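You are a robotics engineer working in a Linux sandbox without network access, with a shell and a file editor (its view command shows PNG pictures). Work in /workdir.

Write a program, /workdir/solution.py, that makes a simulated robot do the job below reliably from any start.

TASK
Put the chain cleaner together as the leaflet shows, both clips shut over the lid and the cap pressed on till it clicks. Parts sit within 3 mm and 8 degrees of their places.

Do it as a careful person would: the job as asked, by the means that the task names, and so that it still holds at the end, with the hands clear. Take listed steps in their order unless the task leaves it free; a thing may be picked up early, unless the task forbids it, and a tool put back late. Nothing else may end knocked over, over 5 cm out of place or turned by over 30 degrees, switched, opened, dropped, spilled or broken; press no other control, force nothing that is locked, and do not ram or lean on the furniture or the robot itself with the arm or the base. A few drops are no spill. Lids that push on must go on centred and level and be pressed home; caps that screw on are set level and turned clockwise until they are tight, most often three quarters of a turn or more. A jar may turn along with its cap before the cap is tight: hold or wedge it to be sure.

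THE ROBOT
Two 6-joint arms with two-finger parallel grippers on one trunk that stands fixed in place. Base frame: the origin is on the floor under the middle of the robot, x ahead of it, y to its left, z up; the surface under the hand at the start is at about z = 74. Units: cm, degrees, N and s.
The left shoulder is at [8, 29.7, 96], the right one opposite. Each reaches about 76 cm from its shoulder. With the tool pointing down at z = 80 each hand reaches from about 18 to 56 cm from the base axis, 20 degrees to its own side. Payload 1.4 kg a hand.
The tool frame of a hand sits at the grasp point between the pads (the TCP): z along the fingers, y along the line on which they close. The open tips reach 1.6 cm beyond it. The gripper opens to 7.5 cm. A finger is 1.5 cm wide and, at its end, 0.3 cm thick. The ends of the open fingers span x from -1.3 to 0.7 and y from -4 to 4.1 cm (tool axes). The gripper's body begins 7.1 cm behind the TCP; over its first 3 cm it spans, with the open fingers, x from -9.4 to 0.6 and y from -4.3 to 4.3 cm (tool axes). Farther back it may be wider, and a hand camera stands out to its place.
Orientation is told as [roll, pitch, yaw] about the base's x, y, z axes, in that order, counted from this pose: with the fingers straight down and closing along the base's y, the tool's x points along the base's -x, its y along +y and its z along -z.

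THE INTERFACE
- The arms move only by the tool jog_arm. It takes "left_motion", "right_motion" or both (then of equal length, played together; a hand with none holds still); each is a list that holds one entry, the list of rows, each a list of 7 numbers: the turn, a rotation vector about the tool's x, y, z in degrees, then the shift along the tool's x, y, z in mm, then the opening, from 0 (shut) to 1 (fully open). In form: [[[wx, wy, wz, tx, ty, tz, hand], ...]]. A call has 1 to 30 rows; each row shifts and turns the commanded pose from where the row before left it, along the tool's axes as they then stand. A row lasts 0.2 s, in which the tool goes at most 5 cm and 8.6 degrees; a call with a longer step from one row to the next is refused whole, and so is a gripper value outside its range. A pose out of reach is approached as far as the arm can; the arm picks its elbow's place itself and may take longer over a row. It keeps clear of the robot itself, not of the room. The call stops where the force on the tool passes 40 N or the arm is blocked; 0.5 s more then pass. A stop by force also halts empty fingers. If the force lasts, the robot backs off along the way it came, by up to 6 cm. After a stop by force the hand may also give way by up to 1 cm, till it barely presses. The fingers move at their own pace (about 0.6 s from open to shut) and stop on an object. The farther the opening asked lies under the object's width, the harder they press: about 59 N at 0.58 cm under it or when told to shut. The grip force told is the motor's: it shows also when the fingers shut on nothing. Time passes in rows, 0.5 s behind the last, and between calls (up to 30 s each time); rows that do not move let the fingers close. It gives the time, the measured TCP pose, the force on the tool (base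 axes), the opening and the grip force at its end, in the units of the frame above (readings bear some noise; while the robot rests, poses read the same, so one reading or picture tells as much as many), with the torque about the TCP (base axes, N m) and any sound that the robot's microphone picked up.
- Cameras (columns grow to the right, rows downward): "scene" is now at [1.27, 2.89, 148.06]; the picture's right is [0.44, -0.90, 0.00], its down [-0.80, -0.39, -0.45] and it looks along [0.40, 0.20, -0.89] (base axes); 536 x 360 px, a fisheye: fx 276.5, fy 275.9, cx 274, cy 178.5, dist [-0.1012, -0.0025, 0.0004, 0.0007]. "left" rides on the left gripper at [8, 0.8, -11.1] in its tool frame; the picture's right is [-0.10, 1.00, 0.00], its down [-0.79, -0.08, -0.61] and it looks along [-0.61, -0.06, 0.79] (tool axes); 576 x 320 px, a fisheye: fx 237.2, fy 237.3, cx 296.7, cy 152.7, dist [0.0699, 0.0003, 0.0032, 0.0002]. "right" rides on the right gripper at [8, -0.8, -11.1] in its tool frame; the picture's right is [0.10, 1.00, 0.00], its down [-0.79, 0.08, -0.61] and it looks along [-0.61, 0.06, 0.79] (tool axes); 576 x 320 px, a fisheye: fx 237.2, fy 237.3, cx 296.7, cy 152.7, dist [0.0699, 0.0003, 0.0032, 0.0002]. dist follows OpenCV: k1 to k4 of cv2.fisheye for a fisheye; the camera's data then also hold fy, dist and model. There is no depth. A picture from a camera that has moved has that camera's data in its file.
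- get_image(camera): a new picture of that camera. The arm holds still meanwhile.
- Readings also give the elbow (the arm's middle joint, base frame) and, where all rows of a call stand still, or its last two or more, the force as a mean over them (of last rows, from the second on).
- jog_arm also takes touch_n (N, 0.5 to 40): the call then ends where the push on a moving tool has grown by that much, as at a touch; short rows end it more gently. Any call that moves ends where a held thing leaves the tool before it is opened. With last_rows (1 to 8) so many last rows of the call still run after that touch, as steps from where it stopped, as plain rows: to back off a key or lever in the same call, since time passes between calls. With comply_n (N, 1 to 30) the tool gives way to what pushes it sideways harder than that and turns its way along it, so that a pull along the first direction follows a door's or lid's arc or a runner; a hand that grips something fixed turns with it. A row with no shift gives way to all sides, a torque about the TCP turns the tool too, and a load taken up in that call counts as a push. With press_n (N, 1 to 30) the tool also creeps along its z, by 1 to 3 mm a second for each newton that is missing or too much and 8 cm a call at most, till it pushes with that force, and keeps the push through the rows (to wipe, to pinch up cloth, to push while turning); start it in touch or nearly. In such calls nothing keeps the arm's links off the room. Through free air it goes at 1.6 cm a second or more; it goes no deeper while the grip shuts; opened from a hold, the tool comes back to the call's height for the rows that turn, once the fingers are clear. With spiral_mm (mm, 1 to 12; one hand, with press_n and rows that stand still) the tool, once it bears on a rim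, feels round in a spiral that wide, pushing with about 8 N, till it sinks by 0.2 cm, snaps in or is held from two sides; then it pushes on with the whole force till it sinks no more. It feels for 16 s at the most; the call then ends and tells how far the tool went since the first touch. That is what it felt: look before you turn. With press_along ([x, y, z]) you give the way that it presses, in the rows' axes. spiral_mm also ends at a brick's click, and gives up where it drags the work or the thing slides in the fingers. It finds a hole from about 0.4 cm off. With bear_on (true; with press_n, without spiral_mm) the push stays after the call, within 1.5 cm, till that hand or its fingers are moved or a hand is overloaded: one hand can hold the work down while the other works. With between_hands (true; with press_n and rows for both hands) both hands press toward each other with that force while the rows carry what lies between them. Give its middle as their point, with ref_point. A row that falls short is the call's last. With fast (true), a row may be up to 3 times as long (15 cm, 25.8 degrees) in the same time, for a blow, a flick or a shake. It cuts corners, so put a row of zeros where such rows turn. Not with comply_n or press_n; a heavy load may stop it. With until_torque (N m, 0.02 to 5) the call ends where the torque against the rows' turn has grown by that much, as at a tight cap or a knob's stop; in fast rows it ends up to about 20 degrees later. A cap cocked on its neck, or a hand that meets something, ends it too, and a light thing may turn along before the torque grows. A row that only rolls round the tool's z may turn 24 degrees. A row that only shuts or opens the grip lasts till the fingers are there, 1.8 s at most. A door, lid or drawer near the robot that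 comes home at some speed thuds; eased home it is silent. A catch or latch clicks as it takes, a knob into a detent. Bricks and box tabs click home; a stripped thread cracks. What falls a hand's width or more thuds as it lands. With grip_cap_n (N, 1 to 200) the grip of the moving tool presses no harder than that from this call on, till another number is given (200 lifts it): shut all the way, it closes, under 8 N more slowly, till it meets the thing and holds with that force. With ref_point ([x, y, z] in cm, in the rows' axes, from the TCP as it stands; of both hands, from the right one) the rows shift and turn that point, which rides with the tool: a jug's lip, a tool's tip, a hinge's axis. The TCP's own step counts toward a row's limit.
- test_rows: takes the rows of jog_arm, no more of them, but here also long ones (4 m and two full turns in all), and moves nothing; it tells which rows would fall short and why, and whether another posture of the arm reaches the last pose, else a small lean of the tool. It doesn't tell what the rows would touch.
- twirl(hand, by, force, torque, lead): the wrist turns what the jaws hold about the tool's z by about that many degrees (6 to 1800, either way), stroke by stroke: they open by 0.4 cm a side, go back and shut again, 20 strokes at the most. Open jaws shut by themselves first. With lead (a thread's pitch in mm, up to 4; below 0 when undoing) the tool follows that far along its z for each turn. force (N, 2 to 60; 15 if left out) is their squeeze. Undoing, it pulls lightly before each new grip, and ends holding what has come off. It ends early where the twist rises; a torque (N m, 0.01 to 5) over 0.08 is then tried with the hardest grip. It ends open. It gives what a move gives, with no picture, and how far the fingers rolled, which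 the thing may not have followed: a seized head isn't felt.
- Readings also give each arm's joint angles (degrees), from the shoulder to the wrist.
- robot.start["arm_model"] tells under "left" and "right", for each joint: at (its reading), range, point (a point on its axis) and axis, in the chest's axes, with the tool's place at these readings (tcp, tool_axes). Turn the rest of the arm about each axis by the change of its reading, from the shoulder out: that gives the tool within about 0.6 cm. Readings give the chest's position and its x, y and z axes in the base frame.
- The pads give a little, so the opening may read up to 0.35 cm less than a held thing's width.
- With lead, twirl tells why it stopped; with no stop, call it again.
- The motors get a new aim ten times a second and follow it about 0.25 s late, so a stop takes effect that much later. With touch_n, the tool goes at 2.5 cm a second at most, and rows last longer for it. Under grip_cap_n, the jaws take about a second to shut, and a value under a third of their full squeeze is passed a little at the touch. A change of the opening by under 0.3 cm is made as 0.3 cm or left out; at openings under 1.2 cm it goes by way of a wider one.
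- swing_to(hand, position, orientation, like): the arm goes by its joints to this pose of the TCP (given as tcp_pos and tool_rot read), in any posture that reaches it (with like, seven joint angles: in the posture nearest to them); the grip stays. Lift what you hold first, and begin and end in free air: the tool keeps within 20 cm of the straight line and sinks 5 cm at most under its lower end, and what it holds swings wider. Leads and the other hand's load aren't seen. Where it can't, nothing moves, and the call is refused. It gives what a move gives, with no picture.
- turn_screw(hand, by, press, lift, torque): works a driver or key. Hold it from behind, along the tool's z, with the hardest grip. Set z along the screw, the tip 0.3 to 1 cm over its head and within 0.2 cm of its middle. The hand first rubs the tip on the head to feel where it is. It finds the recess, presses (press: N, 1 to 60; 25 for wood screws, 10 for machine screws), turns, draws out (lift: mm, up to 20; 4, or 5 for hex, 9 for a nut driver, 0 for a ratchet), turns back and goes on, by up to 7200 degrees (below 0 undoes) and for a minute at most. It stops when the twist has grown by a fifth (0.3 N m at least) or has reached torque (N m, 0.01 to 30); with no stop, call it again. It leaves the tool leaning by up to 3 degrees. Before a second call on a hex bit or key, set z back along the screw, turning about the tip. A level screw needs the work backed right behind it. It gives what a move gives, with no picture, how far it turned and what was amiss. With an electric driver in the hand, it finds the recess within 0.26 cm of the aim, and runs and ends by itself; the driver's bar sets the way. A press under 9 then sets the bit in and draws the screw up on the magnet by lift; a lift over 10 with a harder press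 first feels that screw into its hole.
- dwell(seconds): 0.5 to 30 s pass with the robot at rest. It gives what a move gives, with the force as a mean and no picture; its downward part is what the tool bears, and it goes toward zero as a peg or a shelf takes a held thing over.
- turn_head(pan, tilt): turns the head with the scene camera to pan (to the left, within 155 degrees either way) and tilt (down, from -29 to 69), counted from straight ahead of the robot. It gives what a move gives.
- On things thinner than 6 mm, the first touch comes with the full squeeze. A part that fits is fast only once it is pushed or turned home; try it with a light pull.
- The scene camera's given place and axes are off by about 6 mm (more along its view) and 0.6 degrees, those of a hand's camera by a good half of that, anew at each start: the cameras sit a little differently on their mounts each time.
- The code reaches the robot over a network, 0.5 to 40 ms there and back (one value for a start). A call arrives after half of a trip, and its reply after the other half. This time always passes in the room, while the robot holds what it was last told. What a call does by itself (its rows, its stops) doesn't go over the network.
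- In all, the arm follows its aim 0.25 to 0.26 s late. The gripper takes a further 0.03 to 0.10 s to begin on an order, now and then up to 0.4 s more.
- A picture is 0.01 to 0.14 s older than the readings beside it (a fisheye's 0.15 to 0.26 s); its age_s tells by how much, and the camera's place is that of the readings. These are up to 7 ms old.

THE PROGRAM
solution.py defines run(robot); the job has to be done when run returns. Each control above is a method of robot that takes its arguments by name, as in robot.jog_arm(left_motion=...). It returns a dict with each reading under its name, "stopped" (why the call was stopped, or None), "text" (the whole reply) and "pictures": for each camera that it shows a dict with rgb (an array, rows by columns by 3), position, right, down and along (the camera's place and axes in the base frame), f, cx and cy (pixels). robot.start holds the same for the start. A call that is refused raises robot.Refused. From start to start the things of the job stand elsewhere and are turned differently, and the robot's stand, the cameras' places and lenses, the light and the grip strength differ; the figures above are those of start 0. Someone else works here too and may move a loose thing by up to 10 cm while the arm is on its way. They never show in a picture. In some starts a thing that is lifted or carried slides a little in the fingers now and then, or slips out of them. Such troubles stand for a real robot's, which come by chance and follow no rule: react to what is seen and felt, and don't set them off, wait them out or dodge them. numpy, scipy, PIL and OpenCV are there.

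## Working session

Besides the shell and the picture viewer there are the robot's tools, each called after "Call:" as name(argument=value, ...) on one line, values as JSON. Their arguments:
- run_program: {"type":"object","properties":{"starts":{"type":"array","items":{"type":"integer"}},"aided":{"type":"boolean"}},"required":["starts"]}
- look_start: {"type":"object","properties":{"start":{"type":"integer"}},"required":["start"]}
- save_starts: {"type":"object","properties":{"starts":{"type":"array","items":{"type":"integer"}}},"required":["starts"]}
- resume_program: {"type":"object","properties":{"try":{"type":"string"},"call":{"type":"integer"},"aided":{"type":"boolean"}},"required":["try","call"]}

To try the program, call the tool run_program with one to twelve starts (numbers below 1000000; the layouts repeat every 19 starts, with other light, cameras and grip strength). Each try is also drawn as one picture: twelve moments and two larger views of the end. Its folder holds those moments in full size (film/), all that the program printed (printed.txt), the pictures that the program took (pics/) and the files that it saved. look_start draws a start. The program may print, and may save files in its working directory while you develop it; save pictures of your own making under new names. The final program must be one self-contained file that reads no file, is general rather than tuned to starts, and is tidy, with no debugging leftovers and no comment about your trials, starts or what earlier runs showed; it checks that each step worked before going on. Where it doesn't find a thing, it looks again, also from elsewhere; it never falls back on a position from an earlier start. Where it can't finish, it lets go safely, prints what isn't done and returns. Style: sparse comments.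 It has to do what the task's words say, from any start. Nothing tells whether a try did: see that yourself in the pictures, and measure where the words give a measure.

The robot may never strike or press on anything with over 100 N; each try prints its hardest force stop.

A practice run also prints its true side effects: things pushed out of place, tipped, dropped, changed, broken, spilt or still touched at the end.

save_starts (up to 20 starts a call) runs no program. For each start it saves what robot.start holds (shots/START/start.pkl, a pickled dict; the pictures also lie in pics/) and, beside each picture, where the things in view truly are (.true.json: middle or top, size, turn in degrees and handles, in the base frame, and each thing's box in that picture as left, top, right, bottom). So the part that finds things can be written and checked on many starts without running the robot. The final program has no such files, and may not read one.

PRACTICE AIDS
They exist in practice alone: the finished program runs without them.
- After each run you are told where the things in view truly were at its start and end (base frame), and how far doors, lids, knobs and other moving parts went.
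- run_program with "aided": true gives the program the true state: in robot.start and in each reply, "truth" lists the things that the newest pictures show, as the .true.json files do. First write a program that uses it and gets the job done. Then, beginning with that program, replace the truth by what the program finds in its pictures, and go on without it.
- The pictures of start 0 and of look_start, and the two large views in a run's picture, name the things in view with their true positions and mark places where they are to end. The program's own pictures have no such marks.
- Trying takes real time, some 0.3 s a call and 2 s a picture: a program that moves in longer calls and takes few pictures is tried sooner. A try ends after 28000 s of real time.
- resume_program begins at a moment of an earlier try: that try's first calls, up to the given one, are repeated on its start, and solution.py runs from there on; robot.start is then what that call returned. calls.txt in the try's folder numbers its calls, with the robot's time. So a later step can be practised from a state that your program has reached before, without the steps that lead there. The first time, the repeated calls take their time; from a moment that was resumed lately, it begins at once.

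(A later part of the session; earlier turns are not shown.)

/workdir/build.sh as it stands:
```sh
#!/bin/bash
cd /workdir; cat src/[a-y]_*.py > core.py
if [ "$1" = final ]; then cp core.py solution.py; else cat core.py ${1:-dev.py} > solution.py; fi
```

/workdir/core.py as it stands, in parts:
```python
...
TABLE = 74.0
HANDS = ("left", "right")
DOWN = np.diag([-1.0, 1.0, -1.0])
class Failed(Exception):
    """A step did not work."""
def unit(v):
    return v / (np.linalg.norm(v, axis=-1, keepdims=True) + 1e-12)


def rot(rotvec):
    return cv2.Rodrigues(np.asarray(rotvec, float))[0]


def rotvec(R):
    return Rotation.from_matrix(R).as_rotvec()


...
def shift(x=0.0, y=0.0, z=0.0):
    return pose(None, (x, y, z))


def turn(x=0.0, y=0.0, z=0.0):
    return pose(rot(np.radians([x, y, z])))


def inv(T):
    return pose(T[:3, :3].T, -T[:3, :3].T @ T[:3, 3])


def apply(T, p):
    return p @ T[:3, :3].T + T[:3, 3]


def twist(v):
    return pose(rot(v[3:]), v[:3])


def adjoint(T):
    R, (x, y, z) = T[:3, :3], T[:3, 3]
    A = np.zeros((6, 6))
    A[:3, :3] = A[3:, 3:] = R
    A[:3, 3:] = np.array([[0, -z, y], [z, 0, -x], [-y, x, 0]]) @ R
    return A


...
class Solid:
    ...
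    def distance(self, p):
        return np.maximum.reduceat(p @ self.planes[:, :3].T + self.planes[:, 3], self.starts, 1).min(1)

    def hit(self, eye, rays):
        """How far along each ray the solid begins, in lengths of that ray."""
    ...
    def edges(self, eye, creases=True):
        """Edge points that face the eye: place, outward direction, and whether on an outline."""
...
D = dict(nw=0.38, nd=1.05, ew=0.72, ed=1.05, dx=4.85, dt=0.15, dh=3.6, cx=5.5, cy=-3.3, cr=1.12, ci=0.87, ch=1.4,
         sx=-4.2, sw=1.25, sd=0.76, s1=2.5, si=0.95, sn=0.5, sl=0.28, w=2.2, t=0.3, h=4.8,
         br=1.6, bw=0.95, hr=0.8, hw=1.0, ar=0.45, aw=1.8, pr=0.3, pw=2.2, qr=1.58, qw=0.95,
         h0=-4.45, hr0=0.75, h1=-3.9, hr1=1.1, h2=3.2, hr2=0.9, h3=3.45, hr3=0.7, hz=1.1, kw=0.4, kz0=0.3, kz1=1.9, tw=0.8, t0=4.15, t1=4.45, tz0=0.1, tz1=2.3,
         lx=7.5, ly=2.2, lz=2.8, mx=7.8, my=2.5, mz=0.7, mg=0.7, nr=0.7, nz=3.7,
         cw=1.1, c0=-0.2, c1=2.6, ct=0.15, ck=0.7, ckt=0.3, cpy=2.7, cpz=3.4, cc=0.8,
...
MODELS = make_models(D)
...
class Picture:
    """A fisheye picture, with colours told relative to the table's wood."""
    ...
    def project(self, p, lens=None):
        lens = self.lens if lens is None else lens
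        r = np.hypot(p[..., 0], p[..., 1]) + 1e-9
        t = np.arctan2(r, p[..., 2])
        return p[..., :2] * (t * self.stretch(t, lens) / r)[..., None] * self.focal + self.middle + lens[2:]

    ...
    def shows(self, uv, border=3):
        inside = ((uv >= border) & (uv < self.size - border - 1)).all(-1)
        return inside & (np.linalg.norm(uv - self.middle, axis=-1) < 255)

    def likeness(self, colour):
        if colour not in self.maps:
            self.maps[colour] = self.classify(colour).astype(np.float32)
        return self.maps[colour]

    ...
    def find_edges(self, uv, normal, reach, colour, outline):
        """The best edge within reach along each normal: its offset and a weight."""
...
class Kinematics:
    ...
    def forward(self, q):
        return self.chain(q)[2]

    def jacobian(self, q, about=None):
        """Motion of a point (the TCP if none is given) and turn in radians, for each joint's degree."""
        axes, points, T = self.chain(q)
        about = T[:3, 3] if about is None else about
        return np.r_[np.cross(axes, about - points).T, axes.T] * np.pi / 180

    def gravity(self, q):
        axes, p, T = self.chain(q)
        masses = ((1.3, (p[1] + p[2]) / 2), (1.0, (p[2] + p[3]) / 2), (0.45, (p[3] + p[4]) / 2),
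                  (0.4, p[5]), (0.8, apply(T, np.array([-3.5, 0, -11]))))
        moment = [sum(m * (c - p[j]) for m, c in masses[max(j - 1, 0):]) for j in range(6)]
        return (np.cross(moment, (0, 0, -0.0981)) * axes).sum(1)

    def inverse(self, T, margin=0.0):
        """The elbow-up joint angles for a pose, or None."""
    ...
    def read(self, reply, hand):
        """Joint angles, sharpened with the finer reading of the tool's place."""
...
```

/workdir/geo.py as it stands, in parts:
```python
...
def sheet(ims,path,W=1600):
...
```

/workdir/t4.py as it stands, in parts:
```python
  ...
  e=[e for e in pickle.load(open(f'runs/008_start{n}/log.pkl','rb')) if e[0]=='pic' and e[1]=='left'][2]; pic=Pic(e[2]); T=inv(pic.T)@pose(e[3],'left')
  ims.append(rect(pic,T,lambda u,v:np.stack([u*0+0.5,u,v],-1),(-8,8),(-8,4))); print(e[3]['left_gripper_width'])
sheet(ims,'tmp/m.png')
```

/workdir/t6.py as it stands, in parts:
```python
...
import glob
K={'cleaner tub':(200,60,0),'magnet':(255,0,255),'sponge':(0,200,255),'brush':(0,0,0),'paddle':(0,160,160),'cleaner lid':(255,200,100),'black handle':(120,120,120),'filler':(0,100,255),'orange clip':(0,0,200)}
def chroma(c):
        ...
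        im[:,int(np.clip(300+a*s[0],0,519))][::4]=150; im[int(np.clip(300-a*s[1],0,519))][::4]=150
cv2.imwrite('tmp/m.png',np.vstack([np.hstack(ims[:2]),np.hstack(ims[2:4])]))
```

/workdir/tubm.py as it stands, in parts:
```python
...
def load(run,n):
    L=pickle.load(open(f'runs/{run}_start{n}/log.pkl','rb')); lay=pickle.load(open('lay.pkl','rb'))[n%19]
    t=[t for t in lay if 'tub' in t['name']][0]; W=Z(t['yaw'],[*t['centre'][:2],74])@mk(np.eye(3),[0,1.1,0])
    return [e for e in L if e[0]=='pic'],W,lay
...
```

```bash
cd /workdir && cat > src/g_world.py <<'E'


# ---------------------------------------------------------------- what is where

KINDS = {"tub": "tub", "magnet": "magnet", "sponge": "sponge", "brush 1": "brush", "paddle": "paddle",
         "brush 2": "brush", "handle": "handle", "lid": "lid", "cap": "cap"}
REST = {"brush": 1.65, "paddle": 1.65}
PERIOD = {"tub": 360, "handle": 360, "magnet": 0, "cap": 0}
PLAY = np.array([0.12, 0.1, 0.1, 0.2, 0.15, 0.15])


def spread(x, y, z, roll, pitch, yaw):
    return np.r_[x, y, z, np.radians([roll, pitch, yaw])]


def clip_pose(side, angle):
    return shift(D["cc"], side * D["cpy"], D["cpz"]) @ turn(z=90 - 90 * side) @ turn(x=-angle)


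class Thing:
    def __init__(self, kind):
        self.kind, self.parent, self.T = kind, None, None
        self.solids = [(solid, np.eye(4)) for solid in MODELS[kind]]
        self.rest = REST.get(kind, 0.0)

    def on_table(self, x, y, yaw):
        return shift(x, y, TABLE + self.rest) @ turn(z=yaw)


class World:
    """Kalman filter over the errors of arms and cameras and the poses of the things."""

    def __init__(self, arms):
        self.arms, self.things = arms, {name: Thing(kind) for name, kind in KINDS.items()}
        self.mounts, self.wood, self.clips = {}, {}, {}
        lens = np.array([0.004, 0.002, 0.8, 0.8])
        blocks = {("mount", "scene"): spread(0.6, 0.6, 0.9, 0.6, 0.6, 0.6), ("lens", "scene"): lens}
        for hand in HANDS:
            blocks["arm", hand] = np.r_[[2.0] * 6, 0.1, 0.15, 0.5, 0.08, 0.03, 0.03, 0.06, 0.06, 0.05]
            blocks["play", hand], blocks["lens", hand] = PLAY, lens
            blocks["base", hand] = spread(0.15, 0.15, 0.15, 0.2, 0.2, 0.2)
            blocks["mount", hand] = spread(0.35, 0.35, 0.5, 0.4, 0.4, 0.4)
        blocks.update({name: np.zeros(6) for name in self.things})
        ends = np.cumsum([len(b) for b in blocks.values()])
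        self.slot = {key: slice(end - len(b), end) for (key, b), end in zip(blocks.items(), ends)}
        self.P = np.diag(np.concatenate(list(blocks.values())) ** 2)
        self.x = np.zeros(len(self.P))
        for hand in HANDS:
            self.x[self.slot["arm", hand]][9:] = (-0.35, -0.05, -0.03, -0.15, -0.17, -0.1)
        self.set_clips({1: 80, -1: 80})

    def set_clips(self, angles):
        self.clips.update(angles)
        self.things["tub"].solids[1:] = [(MODELS["clip"][0], clip_pose(s, a)) for s, a in self.clips.items()]

    def factors(self, hand, q, lag):
        return np.c_[np.eye(6), np.diag(self.arms[hand].kin.gravity(q))[:, 1:4], np.diag(lag.clip(-2.5, 2.5))]

    def joint_error(self, hand, q, lag, x=None):
        x = self.x if x is None else x
        return self.factors(hand, q, lag) @ x[self.slot["arm", hand]] + x[self.slot["play", hand]]

    def base(self, hand, x=None):
        foot = shift(*self.arms[hand].kin.foot, 92)
        return foot @ twist((self.x if x is None else x)[self.slot["base", hand]]) @ inv(foot), foot

    def frame(self, name, x=None):
        """Pose of a hand or a thing, and how the state moves it."""
        x = self.x if x is None else x
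        if name is None:
            return np.eye(4), np.zeros((6, len(x)))
        if name in self.things:
            thing = self.things[name]
            T, J = self.frame(thing.parent, x)
            T = T @ thing.T @ twist(x[self.slot[name]])
            J[:, self.slot[name]] = adjoint(T)
            return T, J
        arm = self.arms[name]
        A = self.factors(name, arm.q, arm.aim - arm.q)
        q = arm.q + A @ x[self.slot["arm", name]] + x[self.slot["play", name]]
        base, foot = self.base(name, x)
        J = np.zeros((6, len(x)))
        J[:, self.slot["play", name]] = arm.kin.jacobian(q, np.zeros(3))
        J[:, self.slot["arm", name]] = J[:, self.slot["play", name]] @ A
        J[:, self.slot["base", name]] = adjoint(foot)
        return base @ arm.kin.forward(q), J

    def pose(self, name):
        return self.frame(name)[0]

    def camera(self, picture, x=None):
        x = self.x if x is None else x
        name = picture.camera
        T, J = self.frame(None if name == "scene" else name, x)
        T = T @ (picture.given if name == "scene" else self.mounts[name]) @ twist(x[self.slot["mount", name]])
        J[:, self.slot["mount", name]] = adjoint(T)
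        picture.lens = x[self.slot["lens", name]]
        return T, J

    def picture(self, camera, data):
        picture = Picture(data, self.wood.get(camera))
        picture.camera = camera
        self.wood.setdefault(camera, picture.wood)
        if camera in HANDS and camera not in self.mounts:
            self.mounts[camera] = inv(self.arms[camera].kin.forward(self.arms[camera].q)) @ picture.given
        return picture

    def fade(self, key, keep, sigma):
        s = self.slot[key]
        self.x[s] *= keep
        self.P[s] *= keep[:, None]
        self.P[:, s] *= keep
        self.P[s, s] += np.diag(sigma ** 2)

    def arm_moved(self, hand, travel, steered):
        keep = np.exp(-0.07 * np.minimum(steered, 1) - travel / 15)
        self.fade(("play", hand), keep, PLAY * np.sqrt(1 - keep ** 2))

    def loosen(self, name, sigma):
        self.fade(name, np.ones(6), sigma)

    def put(self, name, parent, T, sigma):
        self.things[name].parent, self.things[name].T = parent, T
        self.fade(name, np.zeros(6), sigma)

    def hand_over(self, name, parent):
        """Lets a thing ride with another parent, from where it is now."""
        (T, J), (B, JB) = self.frame(name), self.frame(parent)
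        F = np.eye(len(self.x))
        F[self.slot[name]] = adjoint(inv(T)) @ (J - JB)
        self.P = F @ self.P @ F.T
        self.things[name].parent, self.things[name].T = parent, inv(B) @ T

    def bodies(self, x=None):
        """Every solid whose place is known: owner, solid, pose and Jacobian."""
        out = []
        for name, thing in self.things.items():
            if thing.T is not None:
                T, J = self.frame(name, x)
                out += [(name, solid, T @ local, J) for solid, local in thing.solids]
        for hand, arm in self.arms.items():
            T, J = self.frame(hand, x)
            out += [(hand, MODELS[part][0], T @ shift(y=side * arm.width / 2), J)
                    for part, side in (("finger+", 1), ("finger-", -1), ("palm", 0))]
        return out

    @staticmethod
    def visible(picture, camera, bodies, k, creases=True):
        """Edge points of body k in view: place, outward direction, whether against another colour."""
        _, solid, T, _ = bodies[k]
        eye = camera[:3, 3]
        p, out, outline = solid.edges(apply(inv(T), eye), creases and solid.colour in ("blue", "grey", "metal"))
        spacing = 0.17 * picture.focal[0] / np.linalg.norm(apply(T, solid.centre) - eye)
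        keep = picture.shows(picture.project(apply(inv(camera) @ T, p)))
        keep &= np.arange(len(p)) % max(1, int(2 / spacing)) == 0
        p, out, outline = p[keep], out[keep], outline[keep]
        gap = 0.17 * 2 / spacing
        rays = np.concatenate([apply(T, p + d * out) - eye for d in (0, gap, -gap)])
        hidden, same = np.zeros(len(p), bool), np.zeros(len(p), bool)
        for j, (_, other, B, _) in enumerate(bodies):
            t = other.hit(apply(inv(B), eye), rays @ B[:3, :3]).reshape(3, -1)
            if other.colour == "clear" and j != k:
                hidden |= (t[0] < 1) & (solid.colour != "blue") | (np.isinf(t[1]) != np.isinf(t[2]))
                continue
            hidden |= (t[0] < 1) | (t[1] < 0.98) | ((t[2] < 0.98) & (j != k))
            if other.colour == solid.colour:
                same |= np.isfinite(t[1])
        hidden |= same & (solid.colour not in ("blue", "grey", "yellow") or not creases)
        return p[~hidden], out[~hidden], (outline & ~same)[~hidden]

    @staticmethod
    def image_of(picture, T, p, out):
        uv = picture.project(apply(T, p))
        return uv, unit(picture.project(apply(T, p + 0.01 * out)) - uv)

    def slide(self, picture, camera, bodies, which, window):
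        """The shift in the picture that fits the outlines of these bodies best, and its score."""
        window, total, count = int(window), 0, 0
        for k in which:
            _, solid, T, _ = bodies[k]
            p, out, _ = self.visible(picture, camera, bodies, k, creases=False)
            uv, normal = self.image_of(picture, inv(camera) @ T, p, out)
            like = np.pad(picture.likeness(solid.colour), window + 2)
            patches = np.lib.stride_tricks.sliding_window_view(like, (2 * window + 1,) * 2)
            inner, outer = (np.rint(uv + 2 + d * normal).astype(int).T for d in (-1.3, 1.6))
            total = total + (patches[inner[1], inner[0]] * (1 - patches[outer[1], outer[0]])).sum(0)
            count += len(p)
        if count < 6:
            return np.zeros(2), 0.0, count
        d = np.mgrid[-window:window + 1, -window:window + 1]
        best = np.unravel_index((total * np.exp(-0.15 * (d * d).sum(0) / window ** 2)).argmax(), total.shape)
        return np.array(best[::-1], float) - window, total[best] / count, count

    def rows(self, picture, view, body, p, normal):
        """Image of edge points, and how the state moves them along their normals."""
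        (camera, JC), (_, _, T, J) = view, body
        spot = apply(T, p)
        local = apply(inv(camera), spot)
        uv = picture.project(local)
        pull = np.stack([((picture.project(local + 1e-3 * e) - uv) * normal).sum(1) for e in np.eye(3)], 1) * 1e3
        pull = pull @ camera[:3, :3].T
        rows = np.c_[pull, np.cross(spot, pull)] @ (J - JC)
        for i, e in enumerate(np.eye(4), self.slot["lens", picture.camera].start):
            rows[:, i] = ((picture.project(local, picture.lens + 1e-3 * e) - uv) * normal).sum(1) * 1e3
        return uv, rows

    def fit(self, picture, names):
        """Fits the named things to a picture. Gives the new state and each one's share of edges found."""
        x, seen, offsets = self.x, {}, {}
        view, bodies = self.camera(picture), self.bodies()
        groups = {name: [k for k, b in enumerate(bodies) if b[0] == name and b[1].colour] for name in names}
        for name, which in groups.items():
            centre = np.tile(bodies[which[0]][1].centre, (2, 1))
            rows = self.rows(picture, view, bodies[which[0]], centre, np.eye(2))[1]
            doubt = np.sqrt(np.diag(rows @ self.P @ rows.T).max())
            window = np.clip(3 * doubt + 3, 0, 45)
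            offsets[name] = self.slide(picture, view[0], bodies, which, window)[0] if doubt > 0.8 else np.zeros(2)
        for n, reach in enumerate((5, 4, 3, 2, 1.5, 1.5)):
            view, bodies, found = self.camera(picture, x), self.bodies(x), {}
            for name, which in groups.items():
                parts = []
                for k in which:
                    if n in (0, 1, 3):
                        seen[k] = self.visible(picture, view[0], bodies, k, creases=n > 2)
                    p, out, outline = seen[k]
                    if len(p):
                        normal = self.image_of(picture, inv(view[0]) @ bodies[k][2], p, out)[1]
                        uv, rows = self.rows(picture, view, bodies[k], p, normal)
                        lead = offsets[name] * (n == 0)
                        miss, weight = picture.find_edges(uv + lead, normal, reach, bodies[k][1].colour, outline)
                        parts.append((rows, miss + normal @ lead, weight, outline, normal, uv))
                if parts:
                    found[name] = [np.concatenate(column) for column in zip(*parts)]
            new, P = self.solve(x, found, reach, trust=n == 0)
            x, step = new, new - x
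        share = {name: (0.0, 0) for name in names}
        for name, (rows, miss, weight, outline, *_) in found.items():
            good = (weight > 0.2) & (np.abs(miss - rows @ step) < 1)
            share[name] = (good[outline].sum() / (outline.sum() + 3), int(good.sum()))
        self.found = found
        return x, P, share

    def solve(self, x, found, reach, trust):
        step = np.zeros(len(x))
        for n in range(3):
            H, g = np.zeros_like(self.P), np.zeros(len(x))
            for rows, miss, weight, outline, normal, _ in found.values():
                if n or not trust:
                    weight = weight / (1 + ((miss - rows @ step) / (0.3 * reach)) ** 2) ** (1 + (n > 0))
                weight = weight * np.where(outline, 1, 0.5)
                weight = weight / (0.3 * reach) ** 2 / (1 + weight.sum() / 80)
                # Blur swells or shifts a whole outline; that must not pass for distance.
                bias = np.c_[0.25 * outline, 0.1 * normal]
                B, R = bias * weight[:, None], rows * weight[:, None]
                R -= B @ np.linalg.solve(np.eye(3) + bias.T @ B, B.T @ rows)
                H += R.T @ rows
                g += R.T @ miss
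            P = np.linalg.solve(np.eye(len(x)) + self.P @ H, self.P)
            step = self.x - x + P @ (g + H @ (x - self.x))
        return x + step, (P + P.T) / 2

    def accept(self, x, P):
        self.x, self.P = x.copy(), P
        for name, thing in self.things.items():
            if thing.T is not None:
                thing.T = thing.T @ twist(self.x[self.slot[name]])
            self.x[self.slot[name]] = 0
E
cat > off.py <<'E'
import time,pickle,sys,importlib
from core import *
import core
np.set_printoptions(precision=2,suppress=True,linewidth=190)
class A: pass
def mkworld(n):
    s=pickle.load(open(f'shots/{n%19}/start.pkl','rb')); arms={}
    for h in HANDS:
        a=A(); a.kin=Kinematics(s,h); a.q=a.kin.read(s,h); a.aim=a.q.copy(); a.width=7.5; arms[h]=a
    return World(arms)
def replay(run,n,w):
    for e in pickle.load(open(f'runs/{run}_start{n}/log.pkl','rb')):
        if e[0]=='go':
            a=w.arms[e[1]]; q=a.kin.read(e[3],e[1]); u=a.kin.inverse(e[2])
            if u is None or np.abs(u-q).max()>4: u=q
            w.arm_moved(e[1],np.abs(q-a.q),np.abs(u-a.aim)); a.q,a.aim=q,u; a.width=e[3][e[1]+'_gripper_width']
        elif e[0]=='pic': yield w.picture(e[1],e[2]),e[4]
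TR={'cleaner tub':'tub','round magnet':'magnet','sponge':'sponge','brush':'brush','paddle':'paddle','cleaner lid':'lid','black handle':'handle','filler':'cap'}
def truth(lay):
    out={};b=0
    for t in lay:
        for k,v in TR.items():
            if k in t['name']:
                if v=='brush': b+=1; v=f'brush {b}'
                T=shift(*t['centre'][:2],74+REST.get(KINDS[v],0))@turn(z=t['yaw'])
                out[v]=T@shift(y=1.1) if v=='tub' else T
    return out
LAY=pickle.load(open('lay.pkl','rb'))
def draw(w,pic,names,sc=4,pad=8,gam=0.7,rot180=True):
    cam=w.camera(pic)[0]; B=w.bodies(); im=cv2.resize((255*(pic.rgb[...,::-1]/255.).clip(0,1)**gam).astype(np.uint8),None,fx=sc,fy=sc,interpolation=cv2.INTER_CUBIC); U=[]
    for k,b in enumerate(B):
        if b[0] in names and b[1].colour:
            p,o,ol=w.visible(pic,cam,B,k); uv=pic.project(apply(inv(cam)@b[2],p)); U.append(uv)
            for u,l in zip((uv+.5)*sc-.5,ol): cv2.circle(im,(int(round(u[0])),int(round(u[1]))),1 if sc>3 else 0,(0,255,0) if l else (0,200,255),-1)
    U=np.concatenate(U) if U else []
    if len(U) and pad is not None:
        a=(np.maximum(U.min(0)-pad,0).astype(int)*sc).astype(int); b=((U.max(0)+pad).astype(int)*sc).astype(int); im=im[a[1]:b[1],a[0]:b[0]]
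    elif pad is not None: return im[:0]
    return cv2.rotate(im,cv2.ROTATE_180) if rot180 and pic.camera!='scene' else im
from geo import sheet
E
./build.sh dev0 2>/dev/null; cat > t8.py <<'E'
from off import *
ims=[]
for n in (0,16):
    w=mkworld(n); tr=truth(LAY[n])
    for k,T in tr.items(): w.put(k,None,T,spread(.04,.04,0,0,0,.4))
    for i,(pic,_) in enumerate(replay('005',n,w)):
        if i<2: w.accept(*w.fit(pic,['left'])[:2])
        t=time.time(); x,P,sh=w.fit(pic,['left','tub']); w.accept(x,P)
        f=w.found.get('tub'); r=np.median(np.abs(f[1][f[2]>.3])) if f else 0
        print(i,{k:(round(v[0],2),v[1]) for k,v in sh.items()},round(r,2),w.x[w.slot['play','left']],round(time.time()-t,2)) if i%4==0 else 0
        if i in (3,15): ims.append(draw(w,pic,['tub','left'],3))
    for k in ('arm','base','mount','lens'): print(k,w.x[w.slot[k,'left']]*(1 if k=='arm' else [100,100,1,1] if k=='lens' else [1,1,1,57,57,57]))
sheet(ims,'tmp/m.png',2000)
E
python3 t8.py
```

```text
0 {'left': (np.float64(0.5), 106), 'tub': (np.float64(0.38), 347)} 0.41 [-0.008  0.001  0.     0.016 -0.008  0.005] 0.15
4 {'left': (np.float64(0.46), 87), 'tub': (np.float64(0.37), 545)} 0.41 [ 0.159  0.03  -0.098 -0.237 -0.012  0.037] 0.14
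8 {'left': (np.float64(0.5), 98), 'tub': (np.float64(0.51), 454)} 0.3 [ 0.187 -0.015  0.018  0.126 -0.025  0.262] 0.13
12 {'left': (np.float64(0.59), 114), 'tub': (np.float64(0.54), 643)} 0.52 [ 0.248 -0.005  0.013  0.005 -0.029 -0.253] 0.17
16 {'left': (np.float64(0.56), 109), 'tub': (np.float64(0.7), 741)} 0.52 [ 0.253 -0.094 -0.115 -0.04  -0.04   0.322] 0.15
20 {'left': (np.float64(0.57), 113), 'tub': (np.float64(0.76), 748)} 0.29 [-0.01  -0.028  0.006 -0.044 -0.044 -0.303] 0.16
24 {'left': (np.float64(0.5), 104), 'tub': (0.0, 0)} 0 [-0.066  0.007  0.015  0.111 -0.052  0.01 ] 0.06
28 {'left': (np.float64(0.58), 111), 'tub': (np.float64(0.39), 331)} 0.32 [ 0.3    0.056  0.003 -0.082 -0.069  0.062] 0.1
32 {'left': (np.float64(0.56), 108), 'tub': (np.float64(0.19), 70)} 0.48 [-0.043 -0.033  0.014  0.106 -0.032  0.042] 0.08
36 {'left': (np.float64(0.56), 109), 'tub': (np.float64(0.76), 842)} 0.34 [ 0.189 -0.053 -0.075 -0.037 -0.039 -0.095] 0.17
arm [-1.77  -0.72   0.84   0.811 -2.443  2.036  0.036  0.044 -0.439 -0.365 -0.082 -0.008 -0.258 -0.172 -0.412]
base [ 0.508 -0.052 -0.029  0.251 -0.16   0.018]
mount [ 0.339  0.158 -0.627  0.762  0.073  0.238]
lens [-0.608 -0.111 -0.165 -0.235]
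0 {'left': (np.float64(0.56), 94), 'tub': (np.float64(0.64), 463)} 0.26 [-0.008  0.002 -0.002  0.023 -0.015 -0.005] 0.18
4 {'left': (np.float64(0.49), 107), 'tub': (np.float64(0.44), 364)} 0.41 [ 0.194 -0.033 -0.075 -0.223 -0.019 -0.232] 0.13
8 {'left': (np.float64(0.53), 114), 'tub': (np.float64(0.26), 231)} 0.6 [ 0.503  0.021 -0.01  -0.153 -0.033 -0.101] 0.1
12 {'left': (np.float64(0.53), 109), 'tub': (np.float64(0.13), 237)} 0.48 [ 0.097 -0.089 -0.114 -0.151 -0.009 -0.106] 0.16
16 {'left': (np.float64(0.52), 114), 'tub': (np.float64(0.44), 444)} 0.55 [ 0.099 -0.021 -0.078 -0.268  0.013 -0.129] 0.15
20 {'left': (np.float64(0.54), 107), 'tub': (np.float64(0.65), 507)} 0.44 [ 0.267  0.014  0.094  0.187  0.025 -0.249] 0.13
24 {'left': (np.float64(0.59), 111), 'tub': (np.float64(0.56), 635)} 0.35 [ 0.233 -0.123 -0.041  0.101 -0.006 -0.067] 0.15
28 {'left': (np.float64(0.54), 109), 'tub': (0.0, 0)} 0 [ 0.036 -0.01   0.005  0.129 -0.017 -0.   ] 0.05
arm [-1.844  1.452  0.182  1.86  -3.225 -1.38  -0.058 -0.233 -0.741 -0.629 -0.091 -0.036 -0.277 -0.168 -0.303]
base [ 0.139  0.019  0.043  0.093 -0.089  0.018]
mount [ 0.437  0.582 -0.131  0.93  -0.037  0.219]
lens [-0.651  0.287 -0.817  0.15 ]
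```

```bash
cd /workdir && cat > src/h_rig.py <<'E'


# ---------------------------------------------------------------- moving and looking

PARK = np.array([-45, -5, 100, 85, 90, 0.0])
OPEN = 7.5


class Stopped(Failed):
    """A move ended early."""


class Arm:
    def __init__(self, start, hand):
        self.kin = Kinematics(start, hand)
        self.q = self.kin.read(start, hand)
        self.aim, self.width, self.opening = self.q.copy(), start[hand + "_gripper_width"], OPEN
        # How far each joint trails its command, moving down (row 0) and up (row 1) in angle.
        self.lag = np.array([[-0.5, -1.9, -1.1, -1.3, -1.1, -1.0], [0.5, 1.5, 1.0, 1.2, 1.1, 1.0]])


def between(A, B, step=1.0, angle=4.0):
    r, d = rotvec(A[:3, :3].T @ B[:3, :3]), B[:3, 3] - A[:3, 3]
    n = int(max(np.linalg.norm(d) / step, np.degrees(np.linalg.norm(r)) / angle)) + 1
    return [pose(A[:3, :3] @ rot(r * t), A[:3, 3] + d * t) for t in np.arange(1, n + 1) / n]


class Rig:
    def __init__(self, robot):
        self.robot = robot
        self.arms = {hand: Arm(robot.start, hand) for hand in HANDS}
        self.world = World(self.arms)
        self.reply, self.still, self.heard = robot.start, True, ""

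    def note(self, reply):
        self.reply = reply
        self.heard += " ".join(line for line in reply["text"].split("\n") if "sound" in line)
        for hand, arm in self.arms.items():
            q = arm.kin.read(reply, hand)
            self.world.arm_moved(hand, np.maximum(np.abs(q - arm.q) - 0.06, 0), 0)
            arm.q, arm.width = q, reply[hand + "_gripper_width"]

    def send(self, hand, aims, opening=None, pause=0, **options):
        """Plays joint commands as rows of tool steps."""
        arm = self.arms[hand]
        arm.opening = arm.opening if opening is None else float(np.clip(opening, 0, OPEN))
        aims = np.clip([arm.aim] + list(aims), arm.kin.low + 0.3, arm.kin.high - 0.3)
        poses = [arm.kin.forward(arm.aim)]
        for aim in aims[1:]:
            poses += between(poses[-1], arm.kin.forward(aim), 4.5, 8)
        steps = [inv(a) @ b for a, b in zip(poses, poses[1:])] + [np.eye(4)] * pause
        rows = [[*map(float, np.r_[np.degrees(rotvec(s[:3, :3])), 10 * s[:3, 3]]), arm.opening / OPEN] for s in steps]
        self.world.arm_moved(hand, 0, np.abs(np.diff(aims, axis=0)).sum(0))
        arm.aim, self.still = aims[-1], pause >= 2
        for i in range(0, len(rows), 30):
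            self.note(self.robot.jog_arm(**{hand + "_motion": [rows[i:i + 30]]}, **options))
            if self.reply["stopped"] or "out of reach" in self.reply["text"]:
                arm.aim, self.still = arm.q.copy(), False
                raise Stopped(f"the {hand} arm stopped: {self.reply['stopped'] or 'out of reach'}")

    def joints(self, hand):
        """True joint angles as far as they are known."""
        arm = self.arms[hand]
        return arm.q + self.world.joint_error(hand, arm.q, arm.aim - arm.q)

    def solve(self, hand, T, margin=0.0):
        """True joint angles for a true pose, or None where the readings could not get there."""
        kin = self.arms[hand].kin
        q = kin.inverse(inv(self.world.base(hand)[0]) @ T, -6)
        if q is None:
            return None
        read = q - self.world.joint_error(hand, q, np.zeros(6))
        free = (read > kin.low + 1.5 + margin) & (read < kin.high - 1.5 - margin)
        return q if free.all() and read[2] > 23 + 2 * margin else None

    def follow(self, hand, path, opening=None, pause=2, free=True, **options):
        """Leads the true joints along a path, with each command ahead by the joint's friction."""
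        arm = self.arms[hand]
        at, aim, aims = self.joints(hand), arm.aim.copy(), []
        way, run = np.zeros(6, int), np.zeros(6)
        for q in path:
            go = np.abs(q - at) > 0.12
            up = (q > at).astype(int)
            run = np.where(go, np.abs(q - at) + run * (up == way), run)
            way, at = np.where(go, up, way), np.where(go, q, at)
            lag = arm.lag[way, np.arange(6)]
            aim = np.where(go, q - self.world.joint_error(hand, q, lag) + lag, aim)
            aims.append(aim)
        self.send(hand, aims, opening, pause, **options)
        for j in np.flatnonzero(free & (run > 0.7)):
            arm.lag[way[j], j] += 0.3 * np.clip(arm.aim[j] - arm.q[j] - arm.lag[way[j], j], -0.8, 0.8)

    def line(self, hand, goals, step=0.8, **options):
        """Moves the tool straight from goal to goal."""
        poses = [self.world.pose(hand)]
        for goal in goals:
            poses += between(poses[-1], goal, step, 4 * step)
        path = [self.solve(hand, T, -1) for T in poses[1:]]
        if path[-1] is None:
            raise Failed(f"the {hand} hand cannot reach there")
        self.follow(hand, [q for q in path if q is not None], **options)

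    def sweep(self, hand, goals, **options):
        """Moves by the joints, easing in and out."""
        kin, path = self.arms[hand].kin, [self.joints(hand)]
        for goal in goals:
            start = path[-1]
            n = int(1.3 * max(len(between(kin.forward(start), kin.forward(goal), 3.0, 7)), np.abs(goal - start).max() / 7)) + 1
            t = np.arange(1, n + 1) / n
            path += list(start + np.outer(t - np.sin(2 * np.pi * t) / (4 * np.pi), goal - start))
        self.follow(hand, path[1:], **options)

    def grip(self, hand, opening, force=None):
        options = {} if force is None else {"grip_cap_n": force}
        self.send(hand, [], opening, pause=4 if force is None else 8, **options)

    def turn_head(self, pan, tilt):
        self.note(self.robot.turn_head(pan=pan, tilt=tilt))
        self.still = False

    def look(self, camera):
        if not self.still:
            self.note(self.robot.dwell(seconds=0.5))
            self.still = True
        return self.world.picture(camera, self.robot.get_image(camera=camera)["pictures"][camera])
E
cat > dev.py <<'E'


import pickle as _pk, time as _time, traceback as _tb
LOG = []
_f = None
def say(*a):
    global _f
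    if _f is None: _f = open('log.txt', 'w')
    np.set_printoptions(precision=2, suppress=True, linewidth=200)
    print(*a, file=_f); _f.flush()
def _snap(w):
    return dict(x=w.x.copy(), P=w.P.astype(np.float32), arms={h: (a.q.copy(), a.aim.copy(), a.width) for h, a in w.arms.items()},
                things={n: (t.parent, None if t.T is None else t.T.copy()) for n, t in w.things.items()}, clips=dict(w.clips), wood=dict(w.wood), mounts=dict(w.mounts))
class Spy:
    def __init__(s, r): s.r = r; s.start = r.start; s.Refused = r.Refused; s.n = 0; s.truth = r.start.get('truth'); s.rig = None
    def __getattr__(s, k):
        def call(**kw):
            rep = getattr(s.r, k)(**kw); s.n += 1
            if k == 'get_image':
                s.truth = rep.get('truth'); s.last = len(LOG)
                LOG.append(('pic', kw['camera'], rep['pictures'][kw['camera']], _snap(s.rig.world), s.truth, s.n))
            else:
                extra = [l for l in rep['text'].split('\n') if not l.startswith(('left_', 'right_', 'time', 'chest', 'head'))]
                if rep['stopped'] or any(extra): say('   [%d] %s' % (s.n, k), rep['stopped'], ' | '.join(extra)[:300])
                LOG.append(('go', k, {a: b for a, b in rep.items() if a not in ('pictures', 'truth', 'text')}, {h: a.aim.copy() for h, a in s.rig.arms.items()}, s.n))
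            return rep
        return call
_TR = {'cleaner tub': 'tub', 'round magnet': 'magnet', 'sponge': 'sponge', 'brush': 'brush', 'paddle': 'paddle', 'cleaner lid': 'lid', 'black handle': 'handle', 'filler': 'cap'}
def true_things(lay):
    out = {}; b = 0
    for t in lay or []:
        for k, v in _TR.items():
            if k in t['name']:
                if v == 'brush': b += 1; v = f'brush {b}'
                T = shift(*t['centre'][:2], t['foot_top_z'][0] + REST.get(KINDS[v], 0)) @ turn(z=t['yaw'])
                out[v] = T @ shift(y=1.1) if v == 'tub' else T
    return out
def save(): _pk.dump(LOG, open('log.pkl', 'wb'))
E
cat > exp.py <<'E'
def run(robot):
    spy=Spy(robot); r=Rig(spy); spy.rig=r; w=r.world
    try:
        for h in HANDS: r.sweep(h,[PARK])
        r.turn_head(10,55); r.look('scene'); tr=true_things(spy.truth)
        rng=np.random.default_rng(1)
        for h in HANDS:
            foot=r.arms[h].kin.foot; r.sweep(h,[PARK*[0,1,1,1,1,1]]); r.look(h)
            for name in ['tub']*14+[n for n in tr if n!='tub']*3+['tub']*3:
                c=tr[name][:3,3]; az=np.degrees(np.arctan2(*(c[:2]-foot)[::-1]))
                for i in range(60):
                    R=turn(z=az+rng.uniform(-35,35))@turn(y=-rng.uniform(-10,45))@turn(z=rng.uniform(-100,100))@pose(DOWN)
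                    T=shift(*c)@R@shift(-rng.uniform(2,5),rng.uniform(-2,2),-rng.uniform(6,13))
                    low=min(T[2,3]-1.6,apply(T,np.array([[9,0,-11],[-9.6,5,-3.7],[-9.6,-5,-3.7]]))[:,2].min()-2)
                    q=r.solve(h,T,4)
                    if q is not None and low>TABLE+7.5 and T[0,3]<58: break
                else: continue
                up=r.solve(h,shift(z=5)@w.pose(h)),r.solve(h,shift(z=5)@T)
                r.sweep(h,[u for u in up if u is not None]+[q],opening=rng.choice([7.5,7.5,5,3,1.6]),pause=3); r.look(h)
                say(h,name,r.joints(h)-q,r.arms[h].aim-r.arms[h].q)
            up=r.solve(h,shift(z=8)@w.pose(h))
            r.sweep(h,([up] if up is not None else [])+[PARK*[0,1,1,1,1,1],PARK])
    except Exception: say(_tb.format_exc())
    save()
E
cat > build.sh <<'E'
#!/bin/bash
cd /workdir; cat src/[a-y]_*.py > core.py
if [ "$1" = final ]; then cp core.py solution.py; else cat core.py dev.py ${1:-exp.py} > solution.py; fi
python3 -m py_compile solution.py
E
./build.sh
```

```text
(no output)
```

Call:
run_program(starts=[0,6,13,17], aided=true)

```text
start 0: the program ran to its end; ended at 331 s after 128 calls; force stops 0; side effects: none; picture: runs/013_start0/film.png
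truly, at the start (base frame, cm): blue cleaner tub middle [35.6, 14.5, 76.4], turned 1.0 degrees; round magnet middle [36.9, -6.6, 75.1], turned 162.0 degrees; yellow sponge middle [43.8, 22.3, 76.7], turned 58.0 degrees; brush wheel middle [55.5, 6.9, 75.6], turned 132.0 degrees; paddle wheel middle [41.3, 5.8, 75.6], turned -117.0 degrees; brush wheel middle [50.1, 13.8, 75.6], turned -174.0 degrees; clear cleaner lid middle [47.4, -9.5, 75.8], turned -118.0 degrees; black handle middle [34.4, 28.0, 75.1], turned 6.0 degrees; orange filler cap middle [35.3, 8.2, 74.6], turned -102.0 degrees; back orange clip middle [36.4, 19.6, 77.6], turned to 80.0 degrees (shut 0.0, open 80.0); front orange clip middle [36.5, 11.6, 77.6], turned to 80.0 degrees (shut 0.0, open 80.0); twenty-one tooth sprocket middle [23.9, -24.6, 77.7], turned -107.0 degrees; sixteen tooth sprocket middle [35.1, -24.4, 77.7], turned -119.0 degrees; thirteen tooth sprocket middle [44.5, -25.2, 77.7], turned -112.0 degrees; scrap tray middle [47.2, 40.8, 75.1], turned -90.0 degrees; fifteen tooth sprocket middle [34.1, -34.4, 77.7], turned -83.0 degrees
truly, at the end (base frame, cm): blue cleaner tub middle [35.6, 14.5, 76.4], turned 1.0 degrees; round magnet middle [36.9, -6.6, 75.1], turned 162.0 degrees; yellow sponge middle [43.8, 22.3, 76.7], turned 58.0 degrees; brush wheel middle [55.5, 6.9, 75.6], turned 132.0 degrees; paddle wheel middle [41.3, 5.8, 75.6], turned -117.0 degrees; brush wheel middle [50.1, 13.8, 75.6], turned -174.0 degrees; clear cleaner lid middle [47.4, -9.5, 75.8], turned -118.0 degrees; black handle middle [34.4, 28.0, 75.1], turned 6.0 degrees; orange filler cap middle [35.3, 8.2, 74.6], turned -102.0 degrees; front orange clip middle [36.5, 11.6, 77.6], turned to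 80.0 degrees (shut 0.0, open 80.0); back orange clip middle [36.4, 19.6, 77.6], turned to 80.0 degrees (shut 0.0, open 80.0); scrap tray middle [47.2, 40.8, 75.1], turned -90.0 degrees; new seal middle [43.7, 49.5, 74.5], turned -90.0 degrees; twenty-one tooth sprocket middle [23.9, -24.6, 77.7], turned -107.0 degrees; sixteen tooth sprocket middle [35.1, -24.4, 77.7], turned -119.0 degrees; worn seal middle [51.7, 49.5, 74.5], turned -90.0 degrees
truly, parts that move: back orange clip turns from 0 (shut) to 80 (open) degrees: 80 at the start, 80 to 80 on the way, 80 at the end; front orange clip turns from 0 (shut) to 80 (open) degrees: 80 at the start, 80 to 80 on the way, 80 at the end

start 6: the program ran to its end; ended at 320 s after 124 calls; force stops 0; side effects: none; picture: runs/013_start6/film.png
truly, at the start (base frame, cm): blue cleaner tub middle [34.2, 16.2, 76.4], turned 18.0 degrees; round magnet middle [28.5, 5.0, 75.1], turned 82.0 degrees; yellow sponge middle [55.9, 1.6, 76.7], turned 162.0 degrees; brush wheel middle [58.7, 18.0, 75.6], turned -52.0 degrees; paddle wheel middle [45.2, 2.3, 75.6], turned -16.0 degrees; brush wheel middle [36.4, 30.8, 75.6], turned -4.0 degrees; clear cleaner lid middle [53.8, -7.3, 75.8], turned 0.0 degrees; black handle middle [45.6, 23.3, 75.1], turned -3.0 degrees; orange filler cap middle [36.4, 7.6, 74.6], turned -137.0 degrees; fourteen tooth sprocket middle [33.5, -44.6, 77.7], turned -74.0 degrees; seventeen tooth sprocket middle [23.3, -46.2, 77.7], turned -68.0 degrees; nineteen tooth sprocket middle [23.5, -36.0, 77.7], turned -104.0 degrees; back orange clip middle [33.5, 21.3, 77.6], turned to 80.0 degrees (shut 0.0, open 80.0); fifteen tooth sprocket middle [34.1, -34.4, 77.7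], turned -83.0 degrees; blue spacer middle [28.7, -55.7, 77.1], turned -90.0 degrees; front orange clip middle [35.9, 13.7, 77.6], turned to 80.0 degrees (shut 0.0, open 80.0)
truly, at the end (base frame, cm): blue cleaner tub middle [34.2, 16.2, 76.4], turned 18.0 degrees; round magnet middle [28.5, 5.0, 75.1], turned 82.0 degrees; yellow sponge middle [55.9, 1.6, 76.7], turned 162.0 degrees; brush wheel middle [58.7, 18.0, 75.6], turned -52.0 degrees; paddle wheel middle [45.2, 2.3, 75.6], turned -16.0 degrees; brush wheel middle [36.4, 30.8, 75.6], turned -4.0 degrees; clear cleaner lid middle [53.8, -7.3, 75.8], turned 0.0 degrees; black handle middle [45.6, 23.3, 75.1], turned -3.0 degrees; orange filler cap middle [36.4, 7.6, 74.6], turned -137.0 degrees; back orange clip middle [33.5, 21.3, 77.6], turned to 80.0 degrees (shut 0.0, open 80.0); front orange clip middle [35.9, 13.7, 77.6], turned to 80.0 degrees (shut 0.0, open 80.0); scrap tray middle [47.2, 40.8, 75.1], turned -90.0 degrees; new seal middle [43.7, 49.5, 74.5], turned -90.0 degrees; worn seal middle [51.7, 49.5, 74.5], turned -90.0 degrees; sixteen tooth sprocket middle [35.1, -24.4, 77.7], turned -119.0 degrees
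truly, parts that move: back orange clip turns from 0 (shut) to 80 (open) degrees: 80 at the start, 80 to 80 on the way, 80 at the end; front orange clip turns from 0 (shut) to 80 (open) degrees: 80 at the start, 80 to 80 on the way, 80 at the end

start 13: the program ran to its end; ended at 482 s after 183 calls; force stops 0; side effects: none; picture: runs/013_start13/film.png
truly, at the start (base frame, cm): blue cleaner tub middle [44.1, 18.9, 76.4], turned 97.0 degrees; round magnet middle [62.0, 5.6, 75.1], turned -118.0 degrees; yellow sponge middle [46.1, -9.6, 76.7], turned 161.0 degrees; brush wheel middle [62.4, 38.3, 75.6], turned 162.0 degrees; paddle wheel middle [62.2, 21.3, 75.6], turned 86.0 degrees; brush wheel middle [45.8, -0.6, 75.6], turned -149.0 degrees; clear cleaner lid middle [55.1, -2.8, 75.8], turned 97.0 degrees; black handle middle [52.7, 28.0, 75.1], turned -4.0 degrees; orange filler cap middle [39.7, -1.0, 74.6], turned -141.0 degrees; seventeen tooth sprocket middle [28.3, -41.2, 77.7], turned -68.0 degrees; blue spacer middle [27.3, -50.7, 77.1], turned -90.0 degrees; fourteen tooth sprocket middle [38.5, -39.6, 77.7], turned -74.0 degrees; blue spacer middle [33.7, -50.7, 77.1], turned -90.0 degrees; nineteen tooth sprocket middle [28.5, -31.0, 77.7], turned -104.0 degrees; blue spacer middle [40.1, -50.7, 77.1], turned -90.0 degrees; fifteen tooth sprocket middle [39.1, -29.4, 77.7], turned -83.0 degrees
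truly, at the end (base frame, cm): blue cleaner tub middle [44.7, 27.7, 76.4], turned 97.0 degrees; round magnet middle [62.0, 5.6, 75.1], turned -118.0 degrees; yellow sponge middle [46.1, -9.6, 76.7], turned 161.0 degrees; brush wheel middle [62.4, 38.3, 75.6], turned 162.0 degrees; paddle wheel middle [62.2, 21.3, 75.6], turned 86.0 degrees; brush wheel middle [45.8, -0.6, 75.6], turned -149.0 degrees; clear cleaner lid middle [55.1, -2.8, 75.8], turned 97.0 degrees; black handle middle [52.7, 28.0, 75.1], turned -4.0 degrees; orange filler cap middle [39.7, -1.0, 74.6], turned -141.0 degrees; seventeen tooth sprocket middle [28.3, -41.2, 77.7], turned -68.0 degrees; blue spacer middle [27.3, -50.7, 77.1], turned -90.0 degrees; nineteen tooth sprocket middle [28.5, -31.0, 77.7], turned -104.0 degrees; blue spacer middle [33.7, -50.7, 77.1], turned -90.0 degrees; fourteen tooth sprocket middle [38.5, -39.6, 77.7], turned -74.0 degrees; spacer board middle [33.7, -57.0, 75.7], turned -90.0 degrees; blue spacer middle [40.1, -50.7, 77.1], turned -90.0 degrees
truly, parts that move: back orange clip turns from 0 (shut) to 80 (open) degrees: 80 at the start, 80 to 80.1 on the way, 80.1 at the end; front orange clip turns from 0 (shut) to 80 (open) degrees: 80.1 at the start, 80.1 to 80.2 on the way, 80.2 at the end

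start 17: the program ran to its end; ended at 220 s after 87 calls; force stops 0; side effects: none; picture: runs/013_start17/film.png
truly, at the start (base frame, cm): blue cleaner tub middle [41.2, 14.0, 76.4], turned 7.0 degrees; round magnet middle [49.7, 2.4, 75.1], turned 75.0 degrees; yellow sponge middle [56.7, -11.2, 76.7], turned 18.0 degrees; brush wheel middle [40.9, 25.7, 75.6], turned 146.0 degrees; paddle wheel middle [52.0, 22.2, 75.6], turned -4.0 degrees; brush wheel middle [48.5, 36.3, 75.6], turned -94.0 degrees; clear cleaner lid middle [33.2, 1.4, 75.8], turned 12.0 degrees; black handle middle [27.3, 34.5, 75.1], turned 19.0 degrees; orange filler cap middle [57.8, 16.2, 74.6], turned -121.0 degrees; back orange clip middle [41.5, 19.2, 77.6], turned to 80.0 degrees (shut 0.0, open 80.0); twenty-one tooth sprocket middle [23.9, -14.6, 77.7], turned -107.0 degrees; sixteen tooth sprocket middle [35.1, -14.4, 77.7], turned -119.0 degrees; front orange clip middle [42.4, 11.3, 77.6], turned to 80.0 degrees (shut 0.0, open 80.0); thirteen tooth sprocket middle [44.5, -15.2, 77.7], turned -112.0 degrees; fifteen tooth sprocket middle [34.1, -24.4, 77.7], turned -83.0 degrees; nineteen tooth sprocket middle [23.5, -26.0, 77.7], turned -104.0 degrees
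truly, at the end (base frame, cm): blue cleaner tub middle [41.2, 14.0, 76.4], turned 7.0 degrees; round magnet middle [49.7, 2.4, 75.1], turned 75.0 degrees; yellow sponge middle [56.7, -11.2, 76.7], turned 18.0 degrees; brush wheel middle [40.9, 25.7, 75.6], turned 146.0 degrees; paddle wheel middle [52.0, 22.2, 75.6], turned -4.0 degrees; brush wheel middle [48.5, 36.3, 75.6], turned -94.0 degrees; clear cleaner lid middle [33.2, 1.4, 75.8], turned 12.0 degrees; black handle middle [27.3, 34.5, 75.1], turned 19.0 degrees; orange filler cap middle [57.8, 16.2, 74.6], turned -121.0 degrees; blue spacer middle [22.3, -45.7, 77.1], turned -90.0 degrees; back orange clip middle [41.5, 19.2, 77.6], turned to 80.0 degrees (shut 0.0, open 80.0); seventeen tooth sprocket middle [23.3, -36.2, 77.7], turned -68.0 degrees; blue spacer middle [28.7, -45.7, 77.1], turned -90.0 degrees; fourteen tooth sprocket middle [33.5, -34.6, 77.7], turned -74.0 degrees; blue spacer middle [35.1, -45.7, 77.1], turned -90.0 degrees; spacer board middle [28.7, -52.0, 75.7], turned -90.0 degrees
truly, parts that move: back orange clip turns from 0 (shut) to 80 (open) degrees: 80 at the start, 80 to 80 on the way, 80 at the end; front orange clip turns from 0 (shut) to 80 (open) degrees: 80 at the start, 80 to 80 on the way, 80 at the end
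```

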